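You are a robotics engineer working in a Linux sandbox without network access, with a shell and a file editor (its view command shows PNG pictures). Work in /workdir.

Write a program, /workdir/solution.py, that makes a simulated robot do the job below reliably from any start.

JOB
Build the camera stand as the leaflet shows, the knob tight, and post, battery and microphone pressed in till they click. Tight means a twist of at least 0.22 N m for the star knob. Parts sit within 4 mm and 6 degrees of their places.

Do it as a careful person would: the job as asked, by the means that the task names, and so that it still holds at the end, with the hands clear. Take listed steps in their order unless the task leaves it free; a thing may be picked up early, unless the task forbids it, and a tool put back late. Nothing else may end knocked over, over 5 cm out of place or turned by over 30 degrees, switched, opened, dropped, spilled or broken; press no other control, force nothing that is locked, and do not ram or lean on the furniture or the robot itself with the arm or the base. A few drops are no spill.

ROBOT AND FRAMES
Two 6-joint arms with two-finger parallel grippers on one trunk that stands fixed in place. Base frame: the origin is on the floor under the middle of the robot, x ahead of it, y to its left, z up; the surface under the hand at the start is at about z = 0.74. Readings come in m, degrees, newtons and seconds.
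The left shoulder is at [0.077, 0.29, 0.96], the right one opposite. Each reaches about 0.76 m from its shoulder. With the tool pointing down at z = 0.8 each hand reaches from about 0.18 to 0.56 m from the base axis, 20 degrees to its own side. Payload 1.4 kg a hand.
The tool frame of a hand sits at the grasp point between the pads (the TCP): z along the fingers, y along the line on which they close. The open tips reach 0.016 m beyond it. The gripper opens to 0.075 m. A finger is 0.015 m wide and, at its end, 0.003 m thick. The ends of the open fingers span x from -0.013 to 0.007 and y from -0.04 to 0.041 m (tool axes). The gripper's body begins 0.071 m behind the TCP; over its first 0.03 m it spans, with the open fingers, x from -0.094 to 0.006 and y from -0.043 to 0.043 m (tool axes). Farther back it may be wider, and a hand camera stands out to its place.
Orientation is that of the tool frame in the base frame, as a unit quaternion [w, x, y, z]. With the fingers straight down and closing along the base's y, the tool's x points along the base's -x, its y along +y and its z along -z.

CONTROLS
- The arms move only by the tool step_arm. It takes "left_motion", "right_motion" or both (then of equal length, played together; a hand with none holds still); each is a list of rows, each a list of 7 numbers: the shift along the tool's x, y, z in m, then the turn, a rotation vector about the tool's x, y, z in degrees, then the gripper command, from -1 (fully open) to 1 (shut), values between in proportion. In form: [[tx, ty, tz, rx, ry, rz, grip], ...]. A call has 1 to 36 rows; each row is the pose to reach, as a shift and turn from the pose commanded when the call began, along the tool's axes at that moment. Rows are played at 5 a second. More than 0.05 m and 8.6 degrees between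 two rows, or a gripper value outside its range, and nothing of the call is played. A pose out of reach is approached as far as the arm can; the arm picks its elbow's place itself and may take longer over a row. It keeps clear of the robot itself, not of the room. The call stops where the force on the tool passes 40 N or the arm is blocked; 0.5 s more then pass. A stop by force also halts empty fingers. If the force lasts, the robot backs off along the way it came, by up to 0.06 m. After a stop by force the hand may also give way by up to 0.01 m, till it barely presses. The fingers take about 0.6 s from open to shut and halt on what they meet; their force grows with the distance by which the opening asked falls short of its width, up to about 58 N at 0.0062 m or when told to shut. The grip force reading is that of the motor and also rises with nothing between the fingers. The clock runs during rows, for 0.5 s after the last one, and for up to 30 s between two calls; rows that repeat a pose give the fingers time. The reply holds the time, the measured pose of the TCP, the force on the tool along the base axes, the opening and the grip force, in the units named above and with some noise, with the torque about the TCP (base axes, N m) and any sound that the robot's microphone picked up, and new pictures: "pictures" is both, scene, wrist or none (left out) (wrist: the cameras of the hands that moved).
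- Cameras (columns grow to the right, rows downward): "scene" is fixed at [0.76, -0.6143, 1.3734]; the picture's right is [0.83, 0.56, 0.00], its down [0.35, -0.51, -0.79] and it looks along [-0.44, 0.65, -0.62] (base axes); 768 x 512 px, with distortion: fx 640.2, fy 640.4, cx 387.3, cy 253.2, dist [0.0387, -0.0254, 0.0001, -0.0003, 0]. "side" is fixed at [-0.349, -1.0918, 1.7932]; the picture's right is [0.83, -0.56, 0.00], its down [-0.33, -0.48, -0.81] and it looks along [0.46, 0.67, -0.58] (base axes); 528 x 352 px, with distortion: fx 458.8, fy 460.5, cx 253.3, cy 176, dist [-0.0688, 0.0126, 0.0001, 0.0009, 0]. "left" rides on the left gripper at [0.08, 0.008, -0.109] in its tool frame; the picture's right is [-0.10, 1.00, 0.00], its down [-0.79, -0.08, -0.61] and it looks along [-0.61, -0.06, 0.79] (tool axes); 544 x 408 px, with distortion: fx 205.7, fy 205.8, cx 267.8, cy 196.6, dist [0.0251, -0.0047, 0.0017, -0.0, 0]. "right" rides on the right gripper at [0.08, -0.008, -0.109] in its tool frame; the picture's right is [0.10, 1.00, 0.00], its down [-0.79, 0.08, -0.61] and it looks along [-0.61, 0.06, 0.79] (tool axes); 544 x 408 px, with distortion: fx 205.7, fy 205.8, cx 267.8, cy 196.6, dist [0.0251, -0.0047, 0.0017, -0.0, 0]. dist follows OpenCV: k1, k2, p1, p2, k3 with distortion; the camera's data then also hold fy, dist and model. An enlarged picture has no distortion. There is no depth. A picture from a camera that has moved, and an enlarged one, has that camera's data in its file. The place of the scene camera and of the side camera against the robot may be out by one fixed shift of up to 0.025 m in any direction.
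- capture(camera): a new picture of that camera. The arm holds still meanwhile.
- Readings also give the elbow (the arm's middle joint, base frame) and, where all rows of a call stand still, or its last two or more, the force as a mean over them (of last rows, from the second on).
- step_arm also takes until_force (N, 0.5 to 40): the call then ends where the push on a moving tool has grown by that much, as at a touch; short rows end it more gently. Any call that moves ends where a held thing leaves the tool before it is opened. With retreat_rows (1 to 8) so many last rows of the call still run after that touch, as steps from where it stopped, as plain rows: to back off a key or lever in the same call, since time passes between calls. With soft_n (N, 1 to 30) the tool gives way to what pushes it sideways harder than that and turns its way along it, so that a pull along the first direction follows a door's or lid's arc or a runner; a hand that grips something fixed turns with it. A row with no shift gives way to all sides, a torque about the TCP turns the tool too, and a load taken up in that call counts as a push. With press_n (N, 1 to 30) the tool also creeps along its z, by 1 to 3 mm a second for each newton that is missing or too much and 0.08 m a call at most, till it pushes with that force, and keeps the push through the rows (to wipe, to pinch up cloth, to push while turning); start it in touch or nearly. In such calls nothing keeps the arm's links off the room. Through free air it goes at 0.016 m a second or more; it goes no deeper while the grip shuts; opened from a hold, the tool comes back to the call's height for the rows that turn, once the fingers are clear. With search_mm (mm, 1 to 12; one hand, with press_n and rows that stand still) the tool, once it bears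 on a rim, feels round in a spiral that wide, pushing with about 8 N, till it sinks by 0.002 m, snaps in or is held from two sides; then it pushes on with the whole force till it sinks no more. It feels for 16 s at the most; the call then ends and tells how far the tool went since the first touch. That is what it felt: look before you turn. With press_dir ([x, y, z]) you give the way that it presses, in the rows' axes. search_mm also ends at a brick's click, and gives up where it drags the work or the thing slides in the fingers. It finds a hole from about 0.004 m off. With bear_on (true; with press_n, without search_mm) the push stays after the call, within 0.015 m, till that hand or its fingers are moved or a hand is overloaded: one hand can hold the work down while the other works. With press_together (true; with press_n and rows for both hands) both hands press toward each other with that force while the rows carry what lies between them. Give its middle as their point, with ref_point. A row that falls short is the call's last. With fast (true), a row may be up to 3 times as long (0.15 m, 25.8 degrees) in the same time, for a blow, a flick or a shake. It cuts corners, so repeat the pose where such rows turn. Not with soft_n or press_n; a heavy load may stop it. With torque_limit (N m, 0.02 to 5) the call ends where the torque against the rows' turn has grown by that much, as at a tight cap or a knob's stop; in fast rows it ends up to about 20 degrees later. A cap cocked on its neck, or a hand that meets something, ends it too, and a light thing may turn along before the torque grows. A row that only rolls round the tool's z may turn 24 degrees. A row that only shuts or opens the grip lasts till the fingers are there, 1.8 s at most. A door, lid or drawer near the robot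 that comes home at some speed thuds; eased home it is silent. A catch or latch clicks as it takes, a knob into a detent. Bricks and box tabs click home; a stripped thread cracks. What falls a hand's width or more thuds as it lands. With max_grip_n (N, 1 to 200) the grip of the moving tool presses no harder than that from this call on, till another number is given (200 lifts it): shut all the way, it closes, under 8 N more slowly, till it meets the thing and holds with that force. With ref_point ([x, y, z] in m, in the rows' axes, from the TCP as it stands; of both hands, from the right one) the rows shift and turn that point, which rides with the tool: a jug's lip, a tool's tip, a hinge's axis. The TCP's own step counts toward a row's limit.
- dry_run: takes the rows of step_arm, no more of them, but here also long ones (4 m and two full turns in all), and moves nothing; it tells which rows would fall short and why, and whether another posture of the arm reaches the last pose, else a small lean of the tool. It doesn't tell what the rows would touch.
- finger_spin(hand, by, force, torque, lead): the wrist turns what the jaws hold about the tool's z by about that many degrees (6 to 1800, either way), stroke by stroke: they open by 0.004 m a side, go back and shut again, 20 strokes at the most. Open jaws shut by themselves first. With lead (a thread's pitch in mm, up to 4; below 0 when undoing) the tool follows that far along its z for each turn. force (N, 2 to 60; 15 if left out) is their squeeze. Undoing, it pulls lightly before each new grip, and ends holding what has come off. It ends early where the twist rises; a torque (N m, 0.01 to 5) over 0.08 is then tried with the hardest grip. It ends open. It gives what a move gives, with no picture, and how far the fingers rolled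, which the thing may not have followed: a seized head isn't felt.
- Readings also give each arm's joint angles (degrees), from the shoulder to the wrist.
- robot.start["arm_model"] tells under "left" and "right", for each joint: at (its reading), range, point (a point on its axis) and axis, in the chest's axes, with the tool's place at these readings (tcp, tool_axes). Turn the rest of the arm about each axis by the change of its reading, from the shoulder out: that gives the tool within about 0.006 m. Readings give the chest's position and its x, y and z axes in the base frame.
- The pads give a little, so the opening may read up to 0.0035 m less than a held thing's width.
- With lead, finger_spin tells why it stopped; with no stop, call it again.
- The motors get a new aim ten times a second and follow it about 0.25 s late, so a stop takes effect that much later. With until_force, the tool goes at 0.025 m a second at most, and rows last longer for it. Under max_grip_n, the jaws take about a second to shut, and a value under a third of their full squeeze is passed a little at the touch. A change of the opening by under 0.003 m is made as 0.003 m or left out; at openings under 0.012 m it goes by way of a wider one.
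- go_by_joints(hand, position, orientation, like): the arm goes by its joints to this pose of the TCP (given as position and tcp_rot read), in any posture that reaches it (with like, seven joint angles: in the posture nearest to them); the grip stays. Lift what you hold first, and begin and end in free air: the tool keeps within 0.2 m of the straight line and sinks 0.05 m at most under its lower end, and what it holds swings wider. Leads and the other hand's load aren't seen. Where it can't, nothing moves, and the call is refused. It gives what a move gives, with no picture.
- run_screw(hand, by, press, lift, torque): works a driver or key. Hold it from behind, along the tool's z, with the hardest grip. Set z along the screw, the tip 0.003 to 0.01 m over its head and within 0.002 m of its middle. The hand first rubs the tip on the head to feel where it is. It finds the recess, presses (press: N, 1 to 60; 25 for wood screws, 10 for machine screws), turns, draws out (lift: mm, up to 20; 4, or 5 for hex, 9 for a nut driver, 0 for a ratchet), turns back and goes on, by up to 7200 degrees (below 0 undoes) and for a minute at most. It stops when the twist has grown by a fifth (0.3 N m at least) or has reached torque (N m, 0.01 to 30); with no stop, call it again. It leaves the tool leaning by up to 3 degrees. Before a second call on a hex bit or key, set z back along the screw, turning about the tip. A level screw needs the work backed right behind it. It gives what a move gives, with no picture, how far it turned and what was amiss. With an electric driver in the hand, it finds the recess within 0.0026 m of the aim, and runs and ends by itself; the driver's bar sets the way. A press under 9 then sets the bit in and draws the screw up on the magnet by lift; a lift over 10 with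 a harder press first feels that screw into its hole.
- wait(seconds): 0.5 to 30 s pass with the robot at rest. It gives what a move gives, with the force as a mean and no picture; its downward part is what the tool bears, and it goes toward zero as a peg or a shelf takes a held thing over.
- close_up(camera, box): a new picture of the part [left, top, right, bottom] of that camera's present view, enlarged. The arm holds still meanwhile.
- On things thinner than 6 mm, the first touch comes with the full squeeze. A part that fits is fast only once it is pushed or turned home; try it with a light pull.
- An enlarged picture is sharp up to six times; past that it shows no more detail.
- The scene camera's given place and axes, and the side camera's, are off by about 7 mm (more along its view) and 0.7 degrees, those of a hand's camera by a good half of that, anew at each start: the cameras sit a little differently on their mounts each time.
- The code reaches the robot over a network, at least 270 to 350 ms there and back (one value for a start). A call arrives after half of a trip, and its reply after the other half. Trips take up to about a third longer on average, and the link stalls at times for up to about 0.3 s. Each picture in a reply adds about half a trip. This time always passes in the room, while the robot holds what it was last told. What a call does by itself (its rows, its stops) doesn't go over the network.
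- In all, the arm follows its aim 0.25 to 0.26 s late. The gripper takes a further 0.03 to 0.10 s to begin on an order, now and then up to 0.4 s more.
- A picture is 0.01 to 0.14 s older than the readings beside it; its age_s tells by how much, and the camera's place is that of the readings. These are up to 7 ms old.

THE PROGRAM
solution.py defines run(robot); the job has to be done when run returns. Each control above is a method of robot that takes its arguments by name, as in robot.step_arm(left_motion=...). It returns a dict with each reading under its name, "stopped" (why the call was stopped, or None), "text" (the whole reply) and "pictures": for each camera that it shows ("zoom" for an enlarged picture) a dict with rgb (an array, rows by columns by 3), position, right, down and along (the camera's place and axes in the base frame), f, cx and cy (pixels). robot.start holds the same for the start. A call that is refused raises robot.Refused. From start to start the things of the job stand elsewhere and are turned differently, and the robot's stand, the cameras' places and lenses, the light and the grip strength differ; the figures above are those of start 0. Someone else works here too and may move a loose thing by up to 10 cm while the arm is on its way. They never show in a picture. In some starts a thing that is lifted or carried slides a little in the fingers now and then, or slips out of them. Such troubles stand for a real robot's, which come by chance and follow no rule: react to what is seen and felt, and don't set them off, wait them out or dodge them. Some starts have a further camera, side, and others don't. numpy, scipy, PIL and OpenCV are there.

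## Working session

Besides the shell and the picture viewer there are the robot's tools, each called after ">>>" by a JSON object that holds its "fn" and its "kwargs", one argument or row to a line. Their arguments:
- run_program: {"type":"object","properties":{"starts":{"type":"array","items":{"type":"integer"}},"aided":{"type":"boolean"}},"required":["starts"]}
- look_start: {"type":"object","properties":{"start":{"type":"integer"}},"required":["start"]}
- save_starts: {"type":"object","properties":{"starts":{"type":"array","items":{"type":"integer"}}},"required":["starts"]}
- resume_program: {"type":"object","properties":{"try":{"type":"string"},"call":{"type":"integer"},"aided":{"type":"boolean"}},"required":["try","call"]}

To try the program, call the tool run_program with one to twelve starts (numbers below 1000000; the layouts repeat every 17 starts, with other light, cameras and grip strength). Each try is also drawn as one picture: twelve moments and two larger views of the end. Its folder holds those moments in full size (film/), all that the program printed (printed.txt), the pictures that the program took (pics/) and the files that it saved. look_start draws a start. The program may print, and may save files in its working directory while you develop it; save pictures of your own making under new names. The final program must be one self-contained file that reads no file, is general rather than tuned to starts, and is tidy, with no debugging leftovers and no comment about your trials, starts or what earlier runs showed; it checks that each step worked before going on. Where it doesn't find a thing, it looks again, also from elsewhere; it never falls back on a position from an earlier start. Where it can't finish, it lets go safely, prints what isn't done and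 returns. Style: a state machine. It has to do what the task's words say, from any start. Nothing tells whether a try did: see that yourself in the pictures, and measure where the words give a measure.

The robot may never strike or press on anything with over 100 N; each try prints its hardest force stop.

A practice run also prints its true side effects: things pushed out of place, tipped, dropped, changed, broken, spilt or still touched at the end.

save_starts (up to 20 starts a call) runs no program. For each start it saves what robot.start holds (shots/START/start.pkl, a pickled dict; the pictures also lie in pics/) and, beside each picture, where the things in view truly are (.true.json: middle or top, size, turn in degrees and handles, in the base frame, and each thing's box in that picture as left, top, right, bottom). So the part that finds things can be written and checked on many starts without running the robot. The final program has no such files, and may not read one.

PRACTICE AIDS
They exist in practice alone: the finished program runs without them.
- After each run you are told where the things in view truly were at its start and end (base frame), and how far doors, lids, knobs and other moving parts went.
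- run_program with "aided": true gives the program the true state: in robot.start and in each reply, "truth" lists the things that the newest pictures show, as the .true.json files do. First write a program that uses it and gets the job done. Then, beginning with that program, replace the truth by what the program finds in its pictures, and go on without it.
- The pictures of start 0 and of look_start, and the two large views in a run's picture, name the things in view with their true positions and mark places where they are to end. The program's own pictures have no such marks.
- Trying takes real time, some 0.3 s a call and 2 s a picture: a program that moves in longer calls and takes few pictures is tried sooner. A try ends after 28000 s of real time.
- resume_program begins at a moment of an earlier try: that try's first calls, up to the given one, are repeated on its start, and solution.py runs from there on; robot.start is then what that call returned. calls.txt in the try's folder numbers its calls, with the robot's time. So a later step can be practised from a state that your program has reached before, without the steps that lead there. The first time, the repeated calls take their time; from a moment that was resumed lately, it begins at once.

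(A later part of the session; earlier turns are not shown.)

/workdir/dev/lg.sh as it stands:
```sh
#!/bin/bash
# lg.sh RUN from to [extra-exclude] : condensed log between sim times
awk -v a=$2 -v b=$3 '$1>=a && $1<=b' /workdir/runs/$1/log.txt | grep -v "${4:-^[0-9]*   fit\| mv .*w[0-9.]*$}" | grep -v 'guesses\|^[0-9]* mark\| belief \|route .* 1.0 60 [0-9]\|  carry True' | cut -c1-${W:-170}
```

View /workdir/view/v.png

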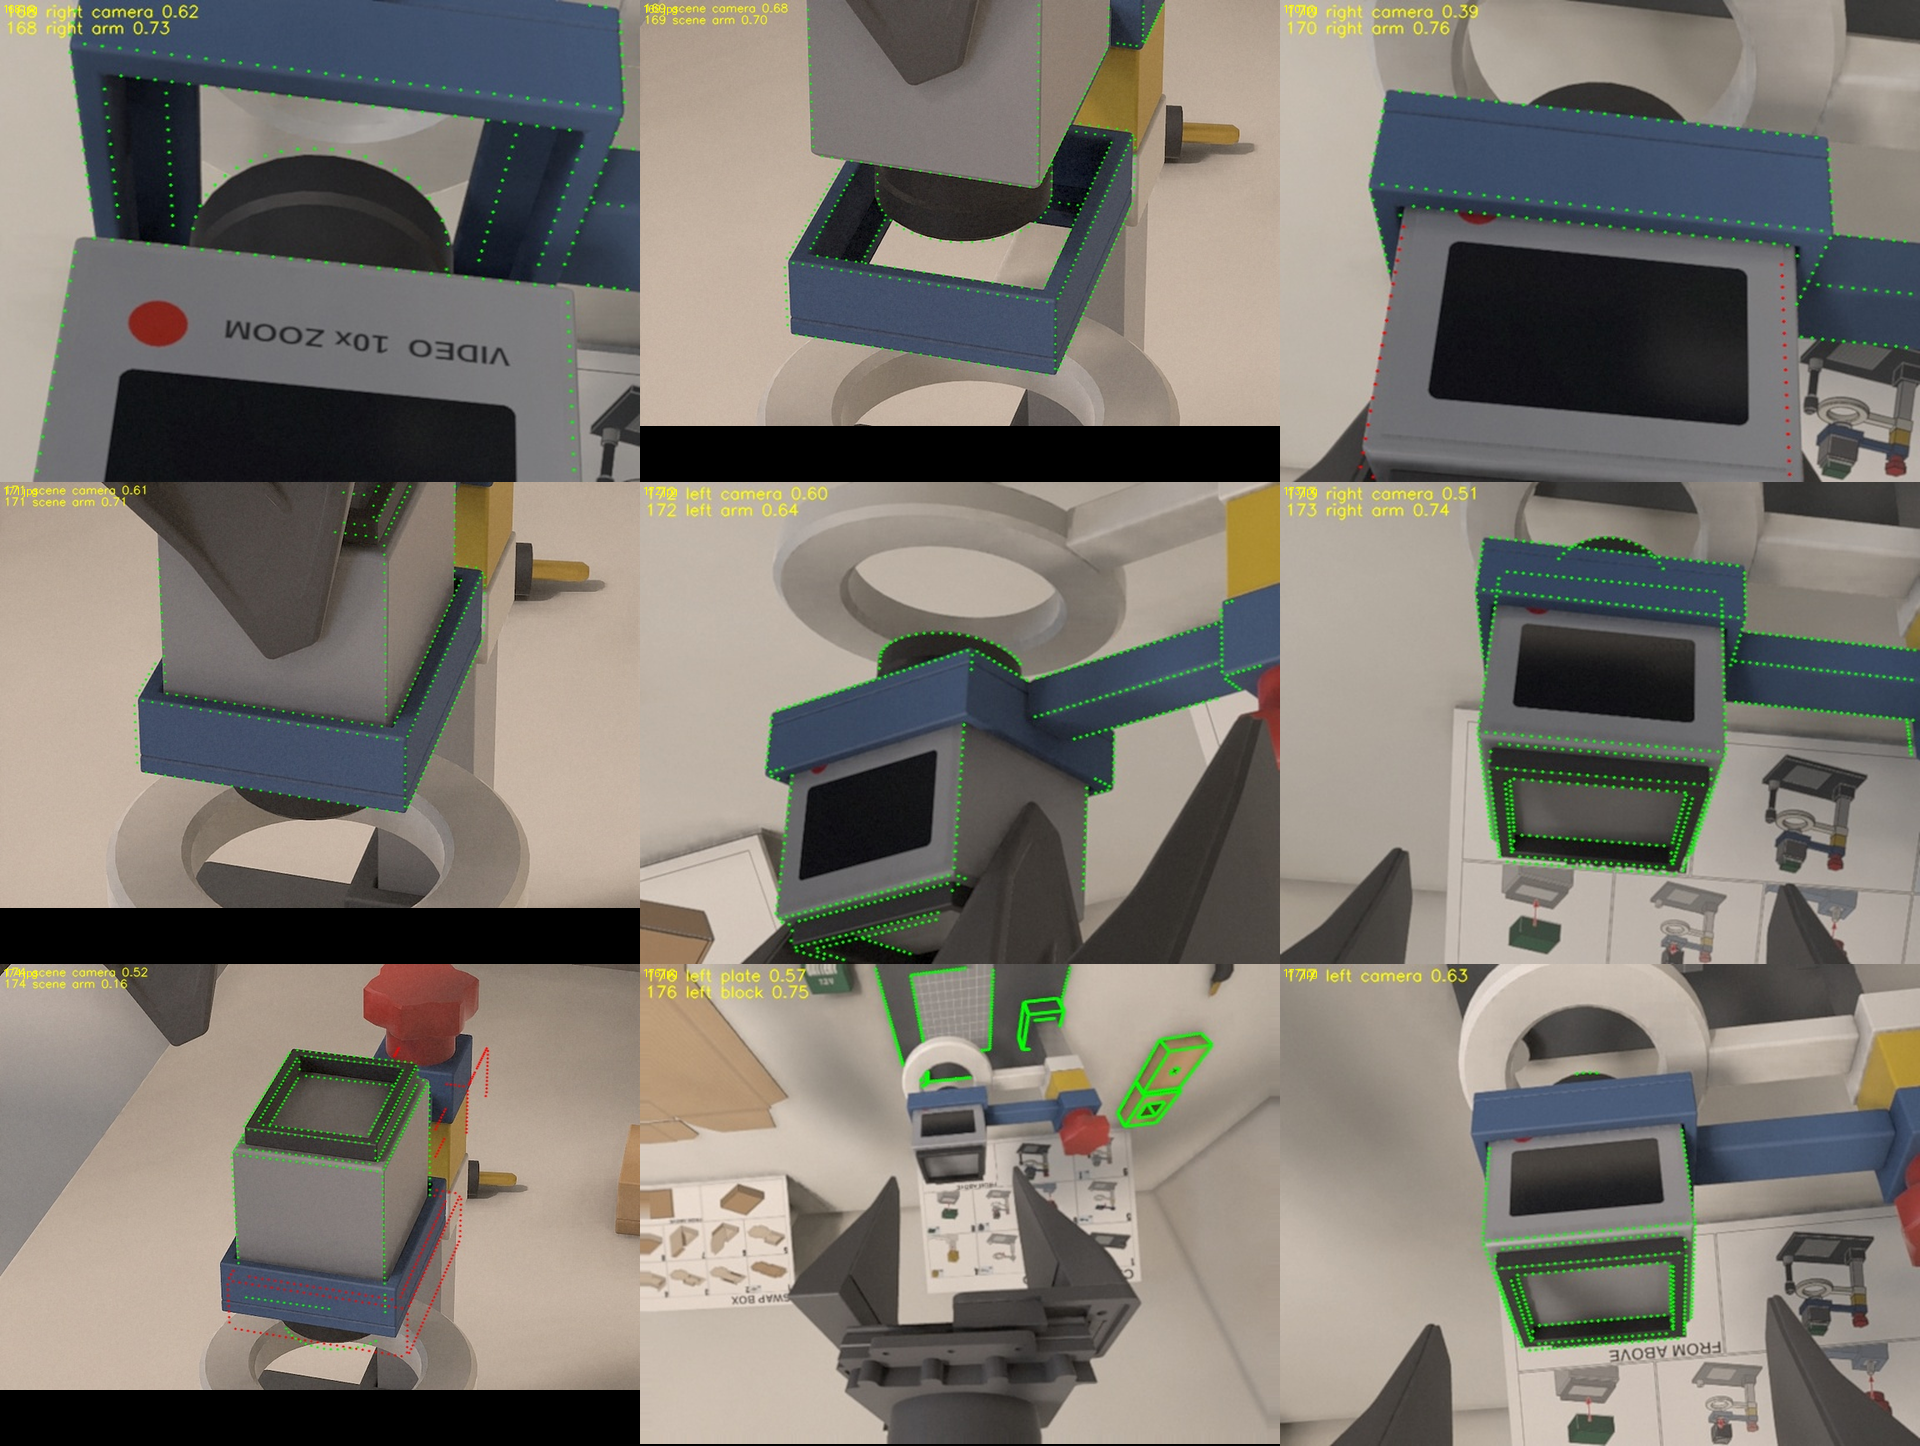

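```bash
cd /workdir; W=150 dev/lg.sh 024_start31 955 1075 | head -50; echo -----; grep -n "== choose spacer\|== choose arm" runs/024_start36/log.txt; W=150 dev/lg.sh 024_start36 215 400 | head -70
```

```text
955 grasped 0.0146 0.016
957 == carry microphone call 418
957 plan microphone 0 False ('left', 1.33, 0.016, [9.0, 0.0, 46.0], 'skew', 0, 'tilt', 41, None)
970 == align microphone call 423
970   shifted plate plate
970 misplaced [ 6.92  0.29 23.1 ] [-0.42 -0.52 -0.05] sigma [0.61 0.26 0.31] [True, True, False, True] [True, None, None, True]
977 misplaced [-3.35  0.18 22.16] [-0.29 -0.37  0.68] sigma [0.19 0.11 0.23] [True, True] [True, True]
983 misplaced [-0.95  0.36 22.41] [-0.28  0.02 -0.5 ] sigma [0.16 0.1  0.22] [True, True] [True, True]
983 == insert microphone call 433
988 sunk [-0.61  0.12 18.66] [-0.1 -0.3  0.5]
996 wiggled [-0.2   0.33 18.08] [0.2 0.8 1.3]
1004 wiggled [-0.17  0.48 18.13] [-1.3 -0.3  1.2]
1011 wiggled [-1.68 -1.   18.07] [ 2.6 -1.4  2.2]
1011 misplaced [-1.54 -1.01 18.21] [ 0.    0.42 -0.09] sigma [0.16 0.1  0.21] [False, True, None, True] [True, True, None, True]
1011 == withdraw microphone call 441
1016 == align microphone call 442
1016 misplaced [-1.43 -0.77 27.15] [0.08 0.39 0.01] sigma [0.18 0.1  0.2 ] [True, True] [True, True]
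1021 misplaced [ 1.01  0.31 20.81] [-0.12 -0.21 -0.07] sigma [0.14 0.08 0.2 ] [True, True] [True, True]
1021 == insert microphone call 447
1027 sunk [-0.88 -0.67 18.36] [-1.5  0.8  1. ]
1035 wiggled [ 0.22 -0.18 17.59] [-0.3 -0.2  1.6]
1042 wiggled [-0.03 -0.09 17.73] [-0.5  1.   1.8]
1050 wiggled [-0.74 -0.42 11.23] [ 1.2 -2.2 -0.9]
1050 == lower microphone call 451
1054 home [-3.29  0.53  1.58] [0.  0.3 0.6]
1054 == press microphone call 452
1059     mv l 18 [317.7  15.9 799.7] lead [-0.23  0.02  0.24  0.05  1.29  0.19] F [-1.6  1.1 -0.4] w14.5 heard: snap
1059 push 19 [-2.94  0.95 -0.01] [ 0.3   0.66 -0.06] heard: snap
1059 == release microphone call 453
1064 == check_seat microphone call 458
1064 seated microphone [-1.53  0.64  0.17] [ 0.54  0.89 -0.81]
1064 == next_step microphone call 458
1064 == finish microphone call 458
1073 DONE
1073 cpu 96 real 1693 rss 354
-----
275:217 == choose spacer call 121
453:324 == choose arm call 192
217 == check_seat lamp call 120
217 seated lamp [-1.38  1.31 -2.93] [0.48 0.26 0.27]
217 == next_step lamp call 120
217 == look_ahead spacer call 121
217 == choose spacer call 121
217 plan spacer 0 False ('right', 0.66, 0.028, [-3.0, 0.0, 21.0], 'skew', 0, 'tilt', 15, None)
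217 == approach spacer call 121
225   shifted spacer spacer
225   shifted spacer spacer
236 pick miss [1.94 0.3  1.51] [0.07 0.23 0.07]
240 pick miss [ 0.19  0.8  -0.95] [-0.04  0.19  0.02]
240 == grasp spacer call 132
242 grasped 0.0274 0.028
244 == carry spacer call 134
244 plan spacer 0 False ('right', 0.37, 0.028, [-4.0, -0.0, 22.0], 'skew', 0, 'tilt', 15, None)
251 == align spacer call 138
251   shifted spacer spacer
251   shifted spacer spacer
251 misplaced [ 0.52  1.92 62.74] [-0.04 -0.54  0.36] sigma [0.35 0.63 0.66] [True, True, True, True] [None, True, None, True]
251 == carry spacer call 142
251   shifted spacer spacer
251 plan spacer 0 False ('right', 0.33, 0.028, [-3.0, -0.0, 25.0], 'skew', 0, 'tilt', 15, None)
259 == align spacer call 146
259   shifted spacer spacer
259 misplaced [-0.52  0.03 64.82] [-0.78 -0.07 -0.2 ] sigma [0.35 0.6  0.62] [True, True, True, True] [None, True, None, True]
259 == carry spacer call 150
259   shifted spacer spacer
259 plan spacer 0 False ('right', 0.34, 0.028, [-4.0, -0.0, 25.0], 'skew', 0, 'tilt', 15, None)
268 == align spacer call 154
268   shifted spacer spacer
268 misplaced [-0.54  1.5  63.79] [-0.16 -0.01 -0.04] sigma [0.33 0.57 0.59] [True, True, True, True] [None, True, None, True]
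268 == carry spacer call 158
268   shifted spacer spacer
268 plan spacer 0 False ('right', 0.34, 0.028, [-4.0, -0.0, 25.0], 'skew', 0, 'tilt', 15, None)
276 == align spacer call 162
276   shifted spacer spacer
276 misplaced [ 0.25  0.79 65.13] [-0.46 -0.04 -0.03] sigma [0.32 0.55 0.57] [True, True, True, True] [None, True, None, True]
276 == carry spacer call 166
276   shifted spacer spacer
276 plan spacer 0 False ('right', 0.34, 0.028, [-4.0, -0.0, 25.0], 'skew', 0, 'tilt', 15, None)
283 == align spacer call 170
283   shifted spacer spacer
283 misplaced [ 0.22  1.24 63.92] [-0.33 -0.06 -0.17] sigma [0.31 0.54 0.55] [True, True, True, True] [None, True, None, True]
283 == carry spacer call 174
283   shifted spacer spacer
283 plan spacer 0 False ('right', 0.34, 0.028, [-4.0, -0.0, 25.0], 'skew', 0, 'tilt', 15, None)
292 == align spacer call 178
292 misplaced [-0.28  0.1  68.65] [-0.09 -0.2  -0.16] sigma [0.11 0.15 0.15] [True, True] [True, True]
298 misplaced [-1.26 -0.53 64.22] [0.03 0.02 0.13] sigma [0.11 0.13 0.14] [True, True] [True, True]
298 == insert spacer call 183
305 sunk [-0.41 -0.59 44.79] [-0.8  0.6 -0.1]
313 wiggled [-0.58  0.17 40.35] [2.3 0.8 0.2]
313 == lower spacer call 185
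319 home [-0.41 -1.12  1.06] [-2.2 -1.  -0.3]
319 == release spacer call 186
324 == check_seat spacer call 191
324 seated spacer [-0.26  0.99  0.41] [2.98 0.98 0.38]
324 == next_step spacer call 191
324 == look_ahead arm call 192
324 == choose arm call 192
324 plan arm 0 False ('right', 1.39, 0.03, [0.0, 0.0, 23.0], 'skew', 0, 'tilt', 8, None)
324 == approach arm call 192
343   shifted arm arm
343 pick miss [ 1.08 -0.73 -0.5 ] [-0.11  0.18 -0.1 ]
343 == grasp arm call 201
346 grasped 0.0295 0.03
348 == carry arm call 203
348 plan arm 0 False ('right', 0.81, 0.03, [1.0, 0.0, 24.0], 'skew', 0, 'tilt', 8, None)
361 == align arm call 208
361 misplaced [-3.06  2.13 40.4 ] [ 0.34  0.23 -0.55] sigma [0.23 0.17 0.18] [True, True, True] [None, True, True]
```

```bash
cd /workdir; W=170 dev/lg.sh 024_start41 940 1020 | head -40; echo; W=170 dev/lg.sh 024_start42 260 335 | head -40; echo; W=170 dev/lg.sh 024_start21 815 880 | head -40
```

```text
951 == next_step microphone call 424
951 == look_ahead microphone call 425
951 == choose microphone call 425
951 plan microphone 0 False ('left', 2.63, 0.016, [8.0, -0.0, 48.0], 'skew', 0, 'tilt', 41, None)
960 == approach microphone call 426
977 pick miss [-4.3   0.45 -0.73] [ 0.09 -0.26  0.11]
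982 pick miss [-3.7  -0.14 -0.12] [ 0.03 -0.29  0.04]
986   shifted microphone microphone
986 pick miss [-7.53  0.84 -0.6 ] [ 0.08 -0.66  0.22]
986 !! MISHAP the hand does not get to the microphone
986 == recover microphone call 439
991 == next_step microphone call 441
991 == look_ahead microphone call 442
991 == choose microphone call 442
991 plan microphone 0 False ('left', 4.29, 0.016, [10.0, -3.0, 50.0], 'skew', 0, 'tilt', 43, None)
991 == approach microphone call 442
997   shifted microphone microphone
1007 pick miss [-3.8   3.32  0.55] [-0.19 -0.36  0.22]
1011   shifted microphone microphone
1011 pick miss [-5.24 -0.22 -0.14] [ 0.36 -0.76  0.18]
1016 pick miss [-2.89  0.36  0.86] [-0.03 -0.38 -0.08]
1016 == grasp microphone call 455
1018 grasped 0.0144 0.016
1020 == carry microphone call 457
1020 plan microphone 0 False ('left', 1.39, 0.016, [12.0, -3.0, 46.0], 'skew', 0, 'tilt', 43, None)
1020 route left 1.0 60 None k=0 [ 381. -245.  777.] table 14 plate 32 [347.  52. 827.] plate 9 lamp 10
1020 route left 0.36 120 3 

268 == check_seat lamp call 143
268 seated lamp [0.28 0.03 1.93] [0.17 2.33 0.16]
268 == next_step lamp call 143
268 == look_ahead spacer call 144
268 == choose spacer call 144
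268 plan spacer 0 False ('left', 4.52, 0.028, [0.0, 10.0, 30.0], 'skew', 10, 'tilt', 45, None)
276 == approach spacer call 145
292   shifted spacer spacer
292 pick miss [ 1.27 -2.89 -2.95] [ 0.11 -0.53  0.58]
297 pick miss [-2.79 -0.39 -1.19] [-0.32 -0.46  0.04]
301   shifted spacer spacer
301 pick miss [4.24 1.99 9.04] [1.34 0.95 0.55]
301 !! MISHAP the hand does not get to the spacer
301 == recover spacer call 158
306 == next_step spacer call 160
306 == look_ahead spacer call 161
306 == choose spacer call 161
306 plan spacer 0 False ('left', 6.9, 0.028, [0.0, 10.0, 30.0], 'skew', 10, 'tilt', 45, None)
306 == approach spacer call 161
313   shifted spacer spacer
324 pick miss [-1.87 -2.46  0.03] [ 0.4  -0.45  0.13]
328 pick miss [-0.   -0.23  0.88] [-0.04 -0.08  0.22]
328 == grasp spacer call 172
330 grasped 0.0271 0.028
332 == carry spacer call 174
332   shifted spacer spacer
332 plan spacer 0 False ('left', 1.45, 0.028, [0.0, 13.0, 28.0], 'skew', 0, 'tilt', 45, None)

815 turned 49 2288 [-0.19 -0.23  0.64] [-2.87 -0.15  2.84]
818 == check_knob knob call 376
820 knob height -0.7410994476738479
820 == next_step knob call 379
820 == look_ahead camera call 380
820 == choose camera call 380
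820 plan camera 0 False ('right', 0.45, 0.046, [-2.0, 0.0, 63.0], 'skew', 0, 'tilt', 7, None)
820 == approach camera call 380
835 !! MISHAP the camera is not where it was
835 == recover camera call 388
843 == next_step camera call 390
843 == search camera call 391
843 verdicts camera 0.63 [True] up [ 0. -0.  1.]
843 == next_step camera call 394
843 == look_ahead camera call 395
843 == choose camera call 395
843 plan camera 0 False ('right', 0.49, 0.056, [0.0, 3.0, 62.0], 'skew', 0, 'tilt', 15, None)
843 == approach camera call 395
854 !! MISHAP the camera cannot be taken as planned
854 == recover camera call 400
860 == next_step camera call 402
860 == look_ahead camera call 405
860 == choose camera call 405
860 plan camera 0 False ('right', 0.56, 0.046, [-2.0, 0.0, 63.0], 'skew', 0, 'tilt', 7, None)
860 == approach camera call 405
879 pick miss [-2.05  0.97 -0.15] [-0.31 -0.14  0.1 ]
```

```bash
cd /workdir; W=150 dev/lg.sh 024_start36 236 298 'mv .*w[0-9.]*$' | grep 'fit.*spacer\|shif\|mispl' | cut -c1-130 | head -60
```

```text
236   fit 93 right spacer OK  s0.86 n169 seen1.00 sur0.7 tint0.98 c0.00 [-0.5  0.1  0.1] [-0.   0.1  0.1] 
240   fit 94 right spacer OK  s0.86 n169 seen1.00 sur1.2 tint0.98 c0.00 [-0.2  0.3  0.2] [ 0. -0.  0.] 
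244   fit 95 right spacer OK  s0.79 n130 seen0.77 sur0.7 tint0.96 c0.00 [-0.2  0.4  0.6] [ 0.3 -0.6  0.3] 
244   fit 96 scene spacer OK  s0.88 n96 seen0.48 sur0.9 tint0.95 c0.00 [ 0.2 -0.   0. ] [-0.1  0.4  0.2] 
251   shifted spacer spacer
251   fit 98 right spacer OK  s0.72 n134 seen0.79 sur1.0 tint0.90 c0.00 [ 0.1 -0.  -3.7] [-0.1  0.3  0. ] 
251   fit 99 scene spacer OK  s0.80 n103 seen0.52 sur2.0 tint0.93 c0.00 [-1.3  0.5 -0.4] [ 0.2 -0.   0.2] 
251   fit 100 left spacer OK  s0.89 n109 seen0.56 sur1.0 tint0.96 c0.00 [-0.4 -0.5  1.3] [ 0.2 -0.3  0.2] 
251   shifted spacer spacer
251   fit 101 side spacer OK  s0.85 n93 seen0.46 sur1.2 tint0.83 c0.00 [-1.6  0.3 -4.7] [ 0.  -0.  -0.1] 
251 misplaced [ 0.52  1.92 62.74] [-0.04 -0.54  0.36] sigma [0.35 0.63 0.66] [True, True, True, True] [None, True, None, True]
251   shifted spacer spacer
251   fit 102 right spacer OK  s0.74 n135 seen0.79 sur1.1 tint0.88 c0.00 [ 1.9 -0.1  4. ] [-0.   0.5 -0. ] 
251   fit 103 scene spacer OK  s0.82 n98 seen0.49 sur1.2 tint0.93 c0.00 [-0.5  0.2  0.2] [-0.  -0.4  0.2] 
259   fit 105 right spacer OK  s0.75 n136 seen0.80 sur0.5 tint0.86 c0.00 [ 0.2 -0.  -0.1] [-0.  0. -0.] 
259   fit 106 scene spacer OK  s0.85 n97 seen0.48 sur0.9 tint0.93 c0.00 [0.1 0.1 0.2] [-0.  -0.1  0.1] 
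259   fit 107 left spacer OK  s0.88 n111 seen0.57 sur0.9 tint0.97 c0.00 [-0.   0.3  0. ] [ 0.2 -0.2  0.2] 
259   shifted spacer spacer
259   fit 108 side spacer OK  s0.88 n94 seen0.46 sur1.2 tint0.83 c0.00 [-1.6  0.2 -4.5] [-0.  -0.6  0. ] 
259 misplaced [-0.52  0.03 64.82] [-0.78 -0.07 -0.2 ] sigma [0.35 0.6  0.62] [True, True, True, True] [None, True, None, True]
259   shifted spacer spacer
259   fit 109 right spacer OK  s0.75 n136 seen0.79 sur1.2 tint0.89 c0.00 [ 1.9 -0.1  4.1] [ 0.1  0.9 -0.1] 
259   fit 110 scene spacer OK  s0.86 n97 seen0.48 sur1.0 tint0.92 c0.00 [-0.2  0.2  0.3] [-0.1 -0.3  0.1] 
268   fit 112 right spacer OK  s0.70 n137 seen0.80 sur0.4 tint0.86 c0.00 [ 0.1 -0.  -0.1] [-0.  0. -0.] 
268   fit 113 scene spacer OK  s0.83 n98 seen0.49 sur1.1 tint0.92 c0.00 [-0.1  0.1 -0.2] [-0. -0.  0.] 
268   fit 114 left spacer OK  s0.88 n111 seen0.57 sur0.8 tint0.97 c0.00 [-0.1  0.2 -0.1] [ 0.1 -0.1  0.2] 
268   shifted spacer spacer
268   fit 115 side spacer OK  s0.88 n95 seen0.47 sur1.2 tint0.83 c0.00 [-1.4  0.1 -4.4] [ 0.  -0.3 -0. ] 
268 misplaced [-0.54  1.5  63.79] [-0.16 -0.01 -0.04] sigma [0.33 0.57 0.59] [True, True, True, True] [None, True, None, True]
268   shifted spacer spacer
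268   fit 116 right spacer OK  s0.73 n136 seen0.79 sur1.1 tint0.87 c0.00 [ 1.6 -0.1  4.2] [ 0.   0.7 -0.1] 
268   fit 117 scene spacer OK  s0.84 n98 seen0.49 sur0.9 tint0.92 c0.00 [-0.3  0.1  0.2] [-0.1 -0.3  0.1] 
276   fit 119 right spacer OK  s0.72 n137 seen0.80 sur0.3 tint0.87 c0.00 [ 0.1  0.  -0.1] [ 0.  0. -0.] 
276   fit 120 scene spacer OK  s0.85 n98 seen0.49 sur0.5 tint0.93 c0.00 [-0.   0.1 -0.1] [-0. -0.  0.] 
276   fit 121 left spacer OK  s0.89 n111 seen0.57 sur1.0 tint0.97 c0.00 [-0.2 -0.1  0.3] [ 0.1 -0.1  0.1] 
276   shifted spacer spacer
276   fit 122 side spacer OK  s0.85 n95 seen0.47 sur1.1 tint0.83 c0.00 [-1.3  0.1 -4.4] [ 0.  -0.4 -0. ] 
276 misplaced [ 0.25  0.79 65.13] [-0.46 -0.04 -0.03] sigma [0.32 0.55 0.57] [True, True, True, True] [None, True, None, True]
276   shifted spacer spacer
276   fit 123 right spacer OK  s0.74 n136 seen0.79 sur1.1 tint0.90 c0.00 [ 1.5 -0.1  4.1] [ 0.   0.7 -0.1] 
276   fit 124 scene spacer OK  s0.85 n98 seen0.49 sur0.7 tint0.91 c0.00 [-0.3  0.1  0.2] [-0.1 -0.2  0. ] 
283   fit 126 right spacer OK  s0.71 n137 seen0.80 sur0.3 tint0.87 c0.00 [ 0.1 -0.  -0.1] [ 0.  0. -0.] 
283   fit 127 scene spacer OK  s0.85 n97 seen0.48 sur0.3 tint0.92 c0.00 [ 0.1  0.1 -0. ] [-0.  -0.1  0. ] 
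283   fit 128 left spacer OK  s0.87 n111 seen0.57 sur0.7 tint0.97 c0.00 [-0.1  0.1 -0.1] [ 0.1 -0.1  0.1] 
283   shifted spacer spacer
283   fit 129 side spacer OK  s0.86 n95 seen0.47 sur1.2 tint0.83 c0.00 [-1.3  0.1 -4.4] [-0.  -0.3 -0.2] 
283 misplaced [ 0.22  1.24 63.92] [-0.33 -0.06 -0.17] sigma [0.31 0.54 0.55] [True, True, True, True] [None, True, None, True]
283   shifted spacer spacer
283   fit 130 right spacer OK  s0.73 n135 seen0.79 sur1.1 tint0.90 c0.00 [ 1.4 -0.1  4.2] [-0.   0.5 -0.1] 
283   fit 131 scene spacer OK  s0.83 n98 seen0.49 sur0.7 tint0.92 c0.00 [-0.2  0.1  0.1] [-0.  -0.2  0.1] 
292   fit 133 right spacer OK  s0.71 n137 seen0.80 sur0.2 tint0.94 c0.00 [ 0. -0. -0.] [ 0.  0. -0.] 
292   fit 134 scene spacer OK  s0.84 n97 seen0.48 sur1.6 tint0.91 c0.00 [ 0.1 -0.   0.2] [ 0.  -0.1  0. ] 
292 misplaced [-0.28  0.1  68.65] [-0.09 -0.2  -0.16] sigma [0.11 0.15 0.15] [True, True] [True, True]
298   fit 135 right spacer OK  s0.77 n120 seen0.70 sur0.2 tint0.93 c0.00 [-0. -0.  0.] [-0.  0. -0.] 
298   fit 136 scene spacer OK  s0.86 n97 seen0.48 sur1.0 tint0.94 c0.00 [ 0.2  0.  -0.2] [-0.  -0.1 -0. ] 
298 misplaced [-1.26 -0.53 64.22] [0.03 0.02 0.13] sigma [0.11 0.13 0.14] [True, True] [True, True]
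```

```bash
cd /workdir/dev/src; cat d_view.py
```

```text
# ---------------------------------------------------------------- pictures

def gradients_of(image, blur, valid=None):
    """The colour gradients of an image, and the strength that grain alone gives."""
    smooth = cv2.GaussianBlur(image, (0, 0), blur)
    gx, gy = (cv2.Sobel(smooth, cv2.CV_32F, *d, scale=0.125) for d in ((1, 0), (0, 1)))
    strength = np.sqrt((gx[::2, ::2] ** 2 + gy[::2, ::2] ** 2).sum(2))
    if valid is not None and valid[::2, ::2].any():
        strength = strength[valid[::2, ::2]]
    return gx, gy, max(float(np.percentile(strength, 35)), 0.025)


def edges_of(gx, gy, grain):
    """For eight directions, how much each pixel looks like an edge across that direction."""
    xx, yy, xy = (np.einsum("ijk,ijk->ij", a, b) for a, b in ((gx, gx), (gy, gy), (gx, gy)))
    energy = xx + yy + np.float32(1e-9)
    strength = energy / (energy + np.float32((3 * grain + 0.06) ** 2))
    maps = []
    for a in np.arange(8, dtype=np.float32) * np.float32(np.pi / 8):
        share = (xx * np.cos(a) ** 2 + yy * np.sin(a) ** 2 + xy * np.sin(2 * a)) / energy
        maps.append(cv2.GaussianBlur(strength * (np.square(share * share) - np.float32(0.2)), (0, 0), 0.7))
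    return np.array(maps)


def direction_bins(normals):
    return np.round(np.arctan2(normals[:, 1], normals[:, 0]) / (np.pi / 8)).astype(int) % 8


class View:
    """One picture without distortion, with its colour gradients at several scales."""

    def __init__(self, picture):
        rgb = np.asarray(picture["rgb"], np.uint8)
        self.f = float(picture["f"])
        self.centre = np.array([picture["cx"], picture["cy"]], float)
        if "dist" in picture and np.any(picture["dist"]):
            lens = np.array([[self.f, 0, self.centre[0]], [0, picture.get("fy", self.f), self.centre[1]], [0, 0, 1]])
            ideal = np.array([[self.f, 0, self.centre[0]], [0, self.f, self.centre[1]], [0, 0, 1]])
            maps = cv2.initUndistortRectifyMap(lens, np.array(picture["dist"], float), None, ideal,
                                               rgb.shape[1::-1], cv2.CV_32FC1)
            rgb = cv2.remap(rgb, *maps, cv2.INTER_CUBIC, borderMode=cv2.BORDER_REPLICATE)
        self.rgb, self.size = rgb, np.array(rgb.shape[1::-1])
        u, _, v = np.linalg.svd(np.array([picture["right"], picture["down"], picture["along"]], float).T)
        self.stated_pose = pose(u @ v, picture["position"])
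        self.images = [np.sqrt(rgb.astype(np.float32) + 4)]
        self.gradients, self.edge_maps, self.tint_maps = {}, {}, {}
        self.colours = np.log(cv2.GaussianBlur(rgb.astype(np.float32), (0, 0), 1.0) + 8)
        self.white = None

    def project(self, points):
        return self.centre + self.f * points[..., :2] / np.maximum(points[..., 2:], 1e-3)

    def ray(self, pixel):
        return np.r_[(np.asarray(pixel, float) - self.centre) / self.f, 1.0]

    def inside(self, pixels, border=3):
        return ((pixels > border) & (pixels < self.size - 1 - border)).all(-1)

    def at(self, image, pixels):
        u, v = np.clip(np.round(pixels).astype(int), 0, self.size - 1).T
        return image[v, u]

    def tint_map(self, tint):
        """How well each pixel's colour, taken against the table's, agrees with a tint."""
        if tint not in self.tint_maps:
            red, green, blue = np.moveaxis(self.colours - self.white, 2, 0)
            bright = (red + green + blue) / 3
            off = np.hypot(red - green - tint[0], blue - green - tint[1]) / (0.1 + 0.4 * np.hypot(*tint[:2]))
            within = np.clip(np.minimum(bright - tint[2], tint[3] - bright) / 0.2 + 0.5, 0, 1)
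            self.tint_maps[tint] = (within / (1 + off ** 6)).astype(np.float32)
        return self.tint_maps[tint]

    def image(self, level):
        """The picture at half the size per level."""
        while len(self.images) <= level:
            self.images.append(cv2.pyrDown(self.images[-1]))
        return self.images[level]

    def gradient(self, level):
        if level not in self.gradients:
            self.gradients[level] = gradients_of(self.image(level), 0.9 if level == 0 else 0.5)
        return self.gradients[level]

    def edge_map(self, level):
        if level not in self.edge_maps:
            self.edge_maps[level] = edges_of(*self.gradient(level))
        return self.edge_maps[level]

    def edges_near(self, pixels, normals, level, reach):
        """For each pixel the likeliest edge along its normal: its offset in pixels and how clear it is."""
        gx, gy, grain = self.gradient(level)
        steps = np.arange(-reach - 1, reach + 1.1, 0.5)
        tangents = normals[:, ::-1] * [-1, 1]
        line = pixels[:, None] / 2 ** level + steps[:, None] * normals[:, None]
        sx = sy = 0
        for slide in (-1.5, 0, 1.5):
            at = (line + slide * tangents[:, None]).astype(np.float32)
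            sx = sx + cv2.remap(gx, at, None, cv2.INTER_LINEAR) / 3
            sy = sy + cv2.remap(gy, at, None, cv2.INTER_LINEAR) / 3
        across = np.linalg.norm(sx * normals[:, None, :1] + sy * normals[:, None, 1:], axis=2)
        straight = across ** 2 / ((sx * sx + sy * sy).sum(2) + 1e-9)
        before, here, after = across[:, :-2], across[:, 1:-1], across[:, 2:]
        merit = ((here >= before) & (here > after)) * np.sqrt(here) * straight[:, 1:-1] ** 2
        merit = merit * np.exp(-0.5 * (steps[1:-1] / (0.6 * reach)) ** 2)
        rows, best = np.arange(len(pixels)), merit.argmax(1)
        a, b, c = before[rows, best], here[rows, best], after[rows, best]
        offset = steps[1:-1][best] + 0.25 * (a - c) / np.minimum(a - 2 * b + c, -1e-9)
        clear = (merit[rows, best] > 0) * b * b / (b * b + (2 * grain + 0.03) ** 2) * straight[rows, best + 1] ** 2
        return np.clip(offset, -reach - 1, reach + 1) * 2 ** level, clear


class Match:
    """Fits a shape's edges to a picture. Poses are those of the shape in the camera's frame."""

    def __init__(self, view, shape, blockers=(), tint=None, accent=None):
        self.view, self.shape, self.blockers, self.tint, self.accent = view, shape, blockers, tint, accent
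        self.padded, self.possible, self.in_sight = {}, 1, 0

    def unblocked(self, points):
        """Which of the points, given in the camera's frame, are in the picture with no other thing before them."""
        seen = self.view.inside(self.view.project(points)) & (points[:, 2] > 0.02)
        for shape, back, margin in self.blockers:
            if seen.any():
                seen[seen] = ~shape.hides(back[:3, 3], apply(back, points[seen]), margin)
        return seen

    def tint_share(self, T):
        """How much of the shape's picture has the thing's colour."""
        points = apply(T, self.shape.inner)
        pixels = self.view.project(points[self.unblocked(points)])
        return float(self.view.at(self.view.tint_map(self.tint), pixels).mean()) if len(pixels) > 3 else 1.0

    def shows_accent(self, T):
        if self.accent is None:
            return False
        spots, tint = self.accent
        points = apply(T, spots)
        pixels = self.view.project(points[self.unblocked(points)])
        near = cv2.dilate(self.view.tint_map(tint), np.ones((3, 3)))
        return len(pixels) > 1 and self.view.at(near, pixels).mean() > 0.4

    def samples(self, T, most=500):
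        """The edge points in sight, their pixels and normals, and which are outlines."""
        points, along, is_outline, seen = self.shape.contour(inv(T)[:3, 3])
        self.possible = max(int(seen.sum()), 1)
        placed = apply(T, points)
        pixels = self.view.project(placed)
        seen[seen] = self.unblocked(placed[seen])
        self.in_sight = int(seen.sum())
        keep = np.flatnonzero(seen)
        if len(keep) > most:
            keep = keep[np.linspace(0, len(keep) - 1, most).astype(int)]
        ahead = self.view.project(placed[keep] + 1e-4 * along[keep] @ T[:3, :3].T)
        normals = unit(ahead - pixels[keep])[:, ::-1] * [1, -1]
        return points[keep], pixels[keep], normals, is_outline[keep]

    def slopes(self, T, points, normals):
        """Pixels along each normal per unit of the shape's twist."""
        placed = apply(T, points)
        depth = placed[:, 2:]
        g = self.view.f / depth * np.c_[normals, -(normals * placed[:, :2] / depth).sum(1)] @ T[:3, :3]
        return np.c_[g, np.cross(points, g)]

    def level_for(self, T, pixel_size):
        """The coarsest level at which a pixel covers no more than pixel_size on the shape."""
        per_metre = self.view.f / max(apply(T, self.shape.middle)[2], 0.05)
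        return int(np.clip(np.floor(np.log2(pixel_size * per_metre)), 0, 4))

    def slide(self, T, level, reach):
        """The best shift of the shape across the picture, within reach pixels: its merit and the pose."""
        points, pixels, normals, is_outline = self.samples(T, 160)
        if len(points) < 12:
            return -1.0, T
        r = int(np.ceil(reach / 2 ** level))
        if (level, r) not in self.padded:
            tinted = self.tint and np.pad(self.view.tint_map(self.tint)[::2 ** level, ::2 ** level], r + 1)
            self.padded = {(level, r): (np.pad(self.view.edge_map(level), ((0, 0), (r + 1,) * 2, (r + 1,) * 2)), tinted)}
        padded, tinted = self.padded[level, r]
        cells = np.round(pixels / 2 ** level).astype(int) + 1
        total = np.zeros((2 * r + 1, 2 * r + 1), np.float32)
        for (u, v), b, twice in zip(cells, direction_bins(normals), is_outline):
            total += padded[b, v:v + 2 * r + 1, u:u + 2 * r + 1] * np.float32(1 + twice)
        grid = np.arange(-r, r + 1) / max(r, 1)
        total = total / (len(points) + is_outline.sum() + 10) - 0.04 * (grid[:, None] ** 2 + grid ** 2)
        if self.tint:
            inner = self.view.project(apply(T, self.shape.inner[::len(self.shape.inner) // 24 + 1]))
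            cells = np.round(inner[self.view.inside(inner, 2 ** level)] / 2 ** level).astype(int) + 1
            for u, v in cells:
                total += 0.25 / len(cells) * tinted[v:v + 2 * r + 1, u:u + 2 * r + 1]
        v, u = np.unravel_index(total.argmax(), total.shape)
        middle = apply(T, points.mean(0))
        seen_at = self.view.project(middle) + np.array([u - r, v - r]) * 2 ** level
        return float(total[v, u]), shift(*(self.view.ray(seen_at) * middle[2] - middle)) @ T

    def refine(self, T, expected, covariance, coarsest, finest):
        """Draws the pose T onto the edges, held toward the expected pose by its covariance.

        A seventh unknown lets the outline swell or shrink a little, as blur and bevels make it do.
        """
        stiffness = np.linalg.inv(covariance)
        information = pull = None
        for level in [*range(coarsest, finest - 1, -1), finest]:
            for reach in (3, 2):
                points, pixels, normals, is_outline = self.samples(T)
                if len(points) < 12:
                    return None
                offset, clear = self.view.edges_near(pixels, normals, level, reach)
                per_mm = self.view.f * MM / apply(T, points)[:, 2]
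                swelling = is_outline * np.hypot(0.25 * 2 ** level, 0.07 * per_mm)
                J = np.c_[self.slopes(T, points, normals), swelling]
                scatter = np.hypot(0.45 * 2 ** level, per_mm * np.where(is_outline, 0.08, 0.22))
                weight = clear / scatter ** 2 * min(0.4, 16 / max(clear.sum(), 1))
                drift, step = untwist(inv(expected) @ T), np.zeros(7)
                for width in (4, 3, 2, 2):
                    w = weight / (1 + ((offset - J @ step) / (width * scatter)) ** 2) ** 2
                    H, g = J.T @ (w[:, None] * J), J.T @ (w * offset)
                    coupling = H[6, :6] / (H[6, 6] + 1)
                    information, pull = H[:6, :6] - np.outer(H[6, :6], coupling), g[:6] - coupling * g[6]
                    step[:6] = np.linalg.solve(information + stiffness, pull - stiffness @ drift)
                    step[6] = g[6] / (H[6, 6] + 1) - coupling @ step[:6]
                T = T @ twist(step[:6])
        hits = clear * np.exp(-0.5 * ((offset - J @ step) / (1.5 * scatter)) ** 2)
        share = 1.0 + is_outline
        drift = untwist(inv(expected) @ T)
        return Fit(T, information, pull - information @ step[:6], float((hits * share).sum() / share.sum()),
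                   self.in_sight / self.possible, float(np.sqrt(drift @ stiffness @ drift)), self.in_sight)

    def locate(self, expected, covariance, turns=(0.0,)):
        """The best fit within what the covariance allows, also trying these turns about the shape's z."""
        middle = self.shape.middle
        placed = apply(expected, middle)
        if placed[2] < 0.03:
            return None
        across = np.vstack([self.slopes(expected, middle[None], n[None]) for n in np.eye(2)])
        doubt = across @ covariance @ across.T
        reach = min(3 * np.sqrt(np.linalg.eigvalsh(doubt)[-1]), 0.3 * self.view.size[0])
        level = self.level_for(expected, np.clip(self.shape.radius / 14, 1.4 * MM, 2.6 * MM))
        finest = self.level_for(expected, 0.3 * MM)
        rest = covariance - covariance @ across.T @ np.linalg.solve(doubt, across @ covariance)
        starts = [expected @ pose(rz(a)) for a in turns]
        pixel = 2 ** level * placed[2] / self.view.f
        starts = [T @ twist(d) for T in starts for d in self.variations(expected, rest, pixel, 45 // len(turns))]
        if len(starts) > 1 or reach > 1.5 * 2 ** level:
            ranked = sorted((self.slide(T, level, reach) for T in starts), key=lambda r: -r[0])
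            starts = []
            for merit, T in ranked:
                if merit > 0.7 * ranked[0][0] and len(starts) < 3 and all(
                        np.abs(self.view.project(apply(T, self.shape.corners))
                               - self.view.project(apply(S, self.shape.corners))).max() > 3 * 2 ** level
                        for S in starts):
                    starts.append(T)
        fits = []
        for T in starts:
            turn = min(turns, key=lambda a: abs(wrap(a - yaw_of(inv(expected) @ T))))
            fits.append(self.refine(T, expected @ pose(rz(turn)), covariance, level, finest))
        return max((f for f in fits if f), key=lambda f: f.score - 0.003 * f.surprise ** 2, default=None)

    def variations(self, T, covariance, pixel, most):
        """Twists that cover the covariance in steps which deform the shape's picture by some three pixels."""
        corners = self.shape.corners[::3]
        J = np.vstack([self.slopes(T, corners, np.tile(n, (len(corners), 1))) for n in np.eye(2)])
        J *= apply(T, self.shape.middle)[2] / self.view.f / pixel / np.sqrt(len(corners))
        values, vectors = np.linalg.eigh(covariance)
        root = vectors * np.sqrt(np.maximum(values, 0))
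        _, effects, ways = np.linalg.svd(J @ root, full_matrices=False)
        grid = np.zeros((1, 6))
        for k, effect in enumerate(effects[:4]):
            count = int(min(2.5 * effect / 2.5 + 0.3, 5))
            steps = np.arange(-count, count + 1) * max(2.5 / max(effect, 1e-9), 0.5)
            grid = (grid[:, None] + steps[:, None] * ways[k]).reshape(-1, 6)
        return grid[np.argsort((grid ** 2).sum(1))[:max(most, 1)]] @ root.T


class Fit:
    """A fitted pose, with the information and the remaining pull of the edges on its twist."""

    def __init__(self, T, information, pull, score, share_seen, surprise, count):
        self.pose, self.information, self.pull = T, information, pull
        self.score, self.share_seen, self.surprise, self.count = score, share_seen, surprise, count

    def covariance(self):
        return np.linalg.inv(self.information + np.linalg.inv(spread(200, 200, 200, 100, 100, 100)))


class Overhead:
    """A picture laid flat on level planes over the table, where a resting part looks the same everywhere."""

    CELL, RIM = 3 * MM, 48
    GRID = np.stack(np.meshgrid(np.arange(0.12, 0.84, CELL), np.arange(-0.5, 0.54, CELL), [TABLE]), -1)[:, :, 0]

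    def __init__(self, view, eye, blockers, floor=0.0):
        self.view, self.eye, self.floor, self.layers = view, eye, floor, {}
        coarse = apply(inv(eye), self.GRID[::3, ::3] + (floor + 12 * MM) * Z)
        blockers = [(shape, back, margin + 4 * MM) for shape, back, margin in blockers]
        seen = Match(view, None, blockers).unblocked(coarse.reshape(-1, 3)).reshape(coarse.shape[:2])
        self.open = np.kron(seen, np.ones((3, 3), np.float32))[:self.GRID.shape[0], :self.GRID.shape[1]]
        depth = np.median(coarse[seen][:, 2]) if seen.any() else 1.0
        self.level = int(np.clip(np.round(np.log2(0.8 * self.CELL * view.f / depth)), 0, 4))

    def layer(self, height, tint=None):
        """The edge maps on the plane at this height over the floor, or the map of a tint."""
        key = round((self.floor + height) / (4 * MM)), tint
        if key not in self.layers:
            pixels = self.view.project(apply(inv(self.eye), self.GRID + key[0] * 4 * MM * Z))
            valid = self.view.inside(pixels)
            pixels = pixels.clip(-9, 9999).astype(np.float32)
            if tint:
                maps = cv2.remap(self.view.tint_map(tint), pixels, None, cv2.INTER_LINEAR)[None]
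            else:
                flat = cv2.remap(self.view.image(self.level), pixels / 2 ** self.level, None, cv2.INTER_LINEAR,
                                 borderMode=cv2.BORDER_REPLICATE)
                maps = edges_of(*gradients_of(flat, 0.5, valid))
            self.layers[key] = np.pad(maps * (valid * self.open), ((0, 0), (self.RIM,) * 2, (self.RIM,) * 2))
        return self.layers[key]

    def merits(self, part, rest):
        """For each cell, how well the part in this resting pose fits there at its best yaw, and that yaw."""
        shape, (rows, columns) = part.shape, self.open.shape
        points, along, _, seen = shape.contour(apply(inv(rest), 2 * Z))
        points, along = apply(rest, points[seen]), along[seen] @ rest[:3, :3].T
        upper = np.flatnonzero(points[:, 2] > 4 * MM)
        upper = upper[np.linspace(0, len(upper) - 1, min(len(upper), 56)).astype(int)]
        points, normals = points[upper], np.cross(along[upper], Z)
        inner = apply(rest, shape.inner[np.linspace(0, len(shape.inner) - 1, 17).astype(int)])
        tinted, in_sight = self.layer(np.median(inner[:, 2]), part.tint)[0], np.pad(self.open, self.RIM)
        around = np.vstack([points + 11 * MM * normals, points - 11 * MM * normals]) * [1, 1, 0]
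        around = around[~shape.hides(apply(inv(rest), 2 * Z), apply(inv(rest), around), 8 * MM)]
        around = around[np.linspace(0, len(around) - 1, 20).astype(int)]
        if self.floor:
            bare = np.ones_like(in_sight) - (np.hypot(*part.tint[:2]) > 0.2) * tinted
        else:
            bare = self.layer(np.median(inner[:, 2]), TABLE_TINT)[0] * (1 - part.stands_out * tinted)
            bare += 0.6 * (1 - in_sight)
        if part.accent:
            spots = apply(rest, part.accent[0])
            accent = cv2.dilate(self.layer(spots[0, 2], part.accent[1])[0], np.ones((3, 3)))

        def gather(maps, places):
            total = np.zeros((rows, columns), np.float32)
            for image, (u, v) in zip(maps, np.round(places[:, :2] / self.CELL).astype(int) + self.RIM):
                total += image[v:v + rows, u:u + columns]
            return total / len(places)

        period = part.period(rest)
        best, yaws = np.full((rows, columns), -1, np.float32), np.zeros((rows, columns))
        for yaw in np.linspace(0, period, int(period * max(shape.radius / (7 * MM), 5)), endpoint=False):
            R = rz(yaw).T
            edges = gather([self.layer(z)[b] for z, b in zip(points[:, 2], direction_bins(normals @ R))], points @ R)
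            share = np.maximum(gather([in_sight] * len(inner), inner @ R), 0.7)
            merit = (edges + 0.08) * (0.25 + gather([tinted] * len(inner), inner @ R) / share) / share
            merit *= np.minimum(gather([bare] * len(around), around @ R) + 0.15, 1) ** 2
            if part.accent:
                merit *= 0.3 + gather([accent] * len(spots), spots @ R)
            yaws[merit > best] = yaw
            best = np.maximum(best, merit)
        return best, yaws
```

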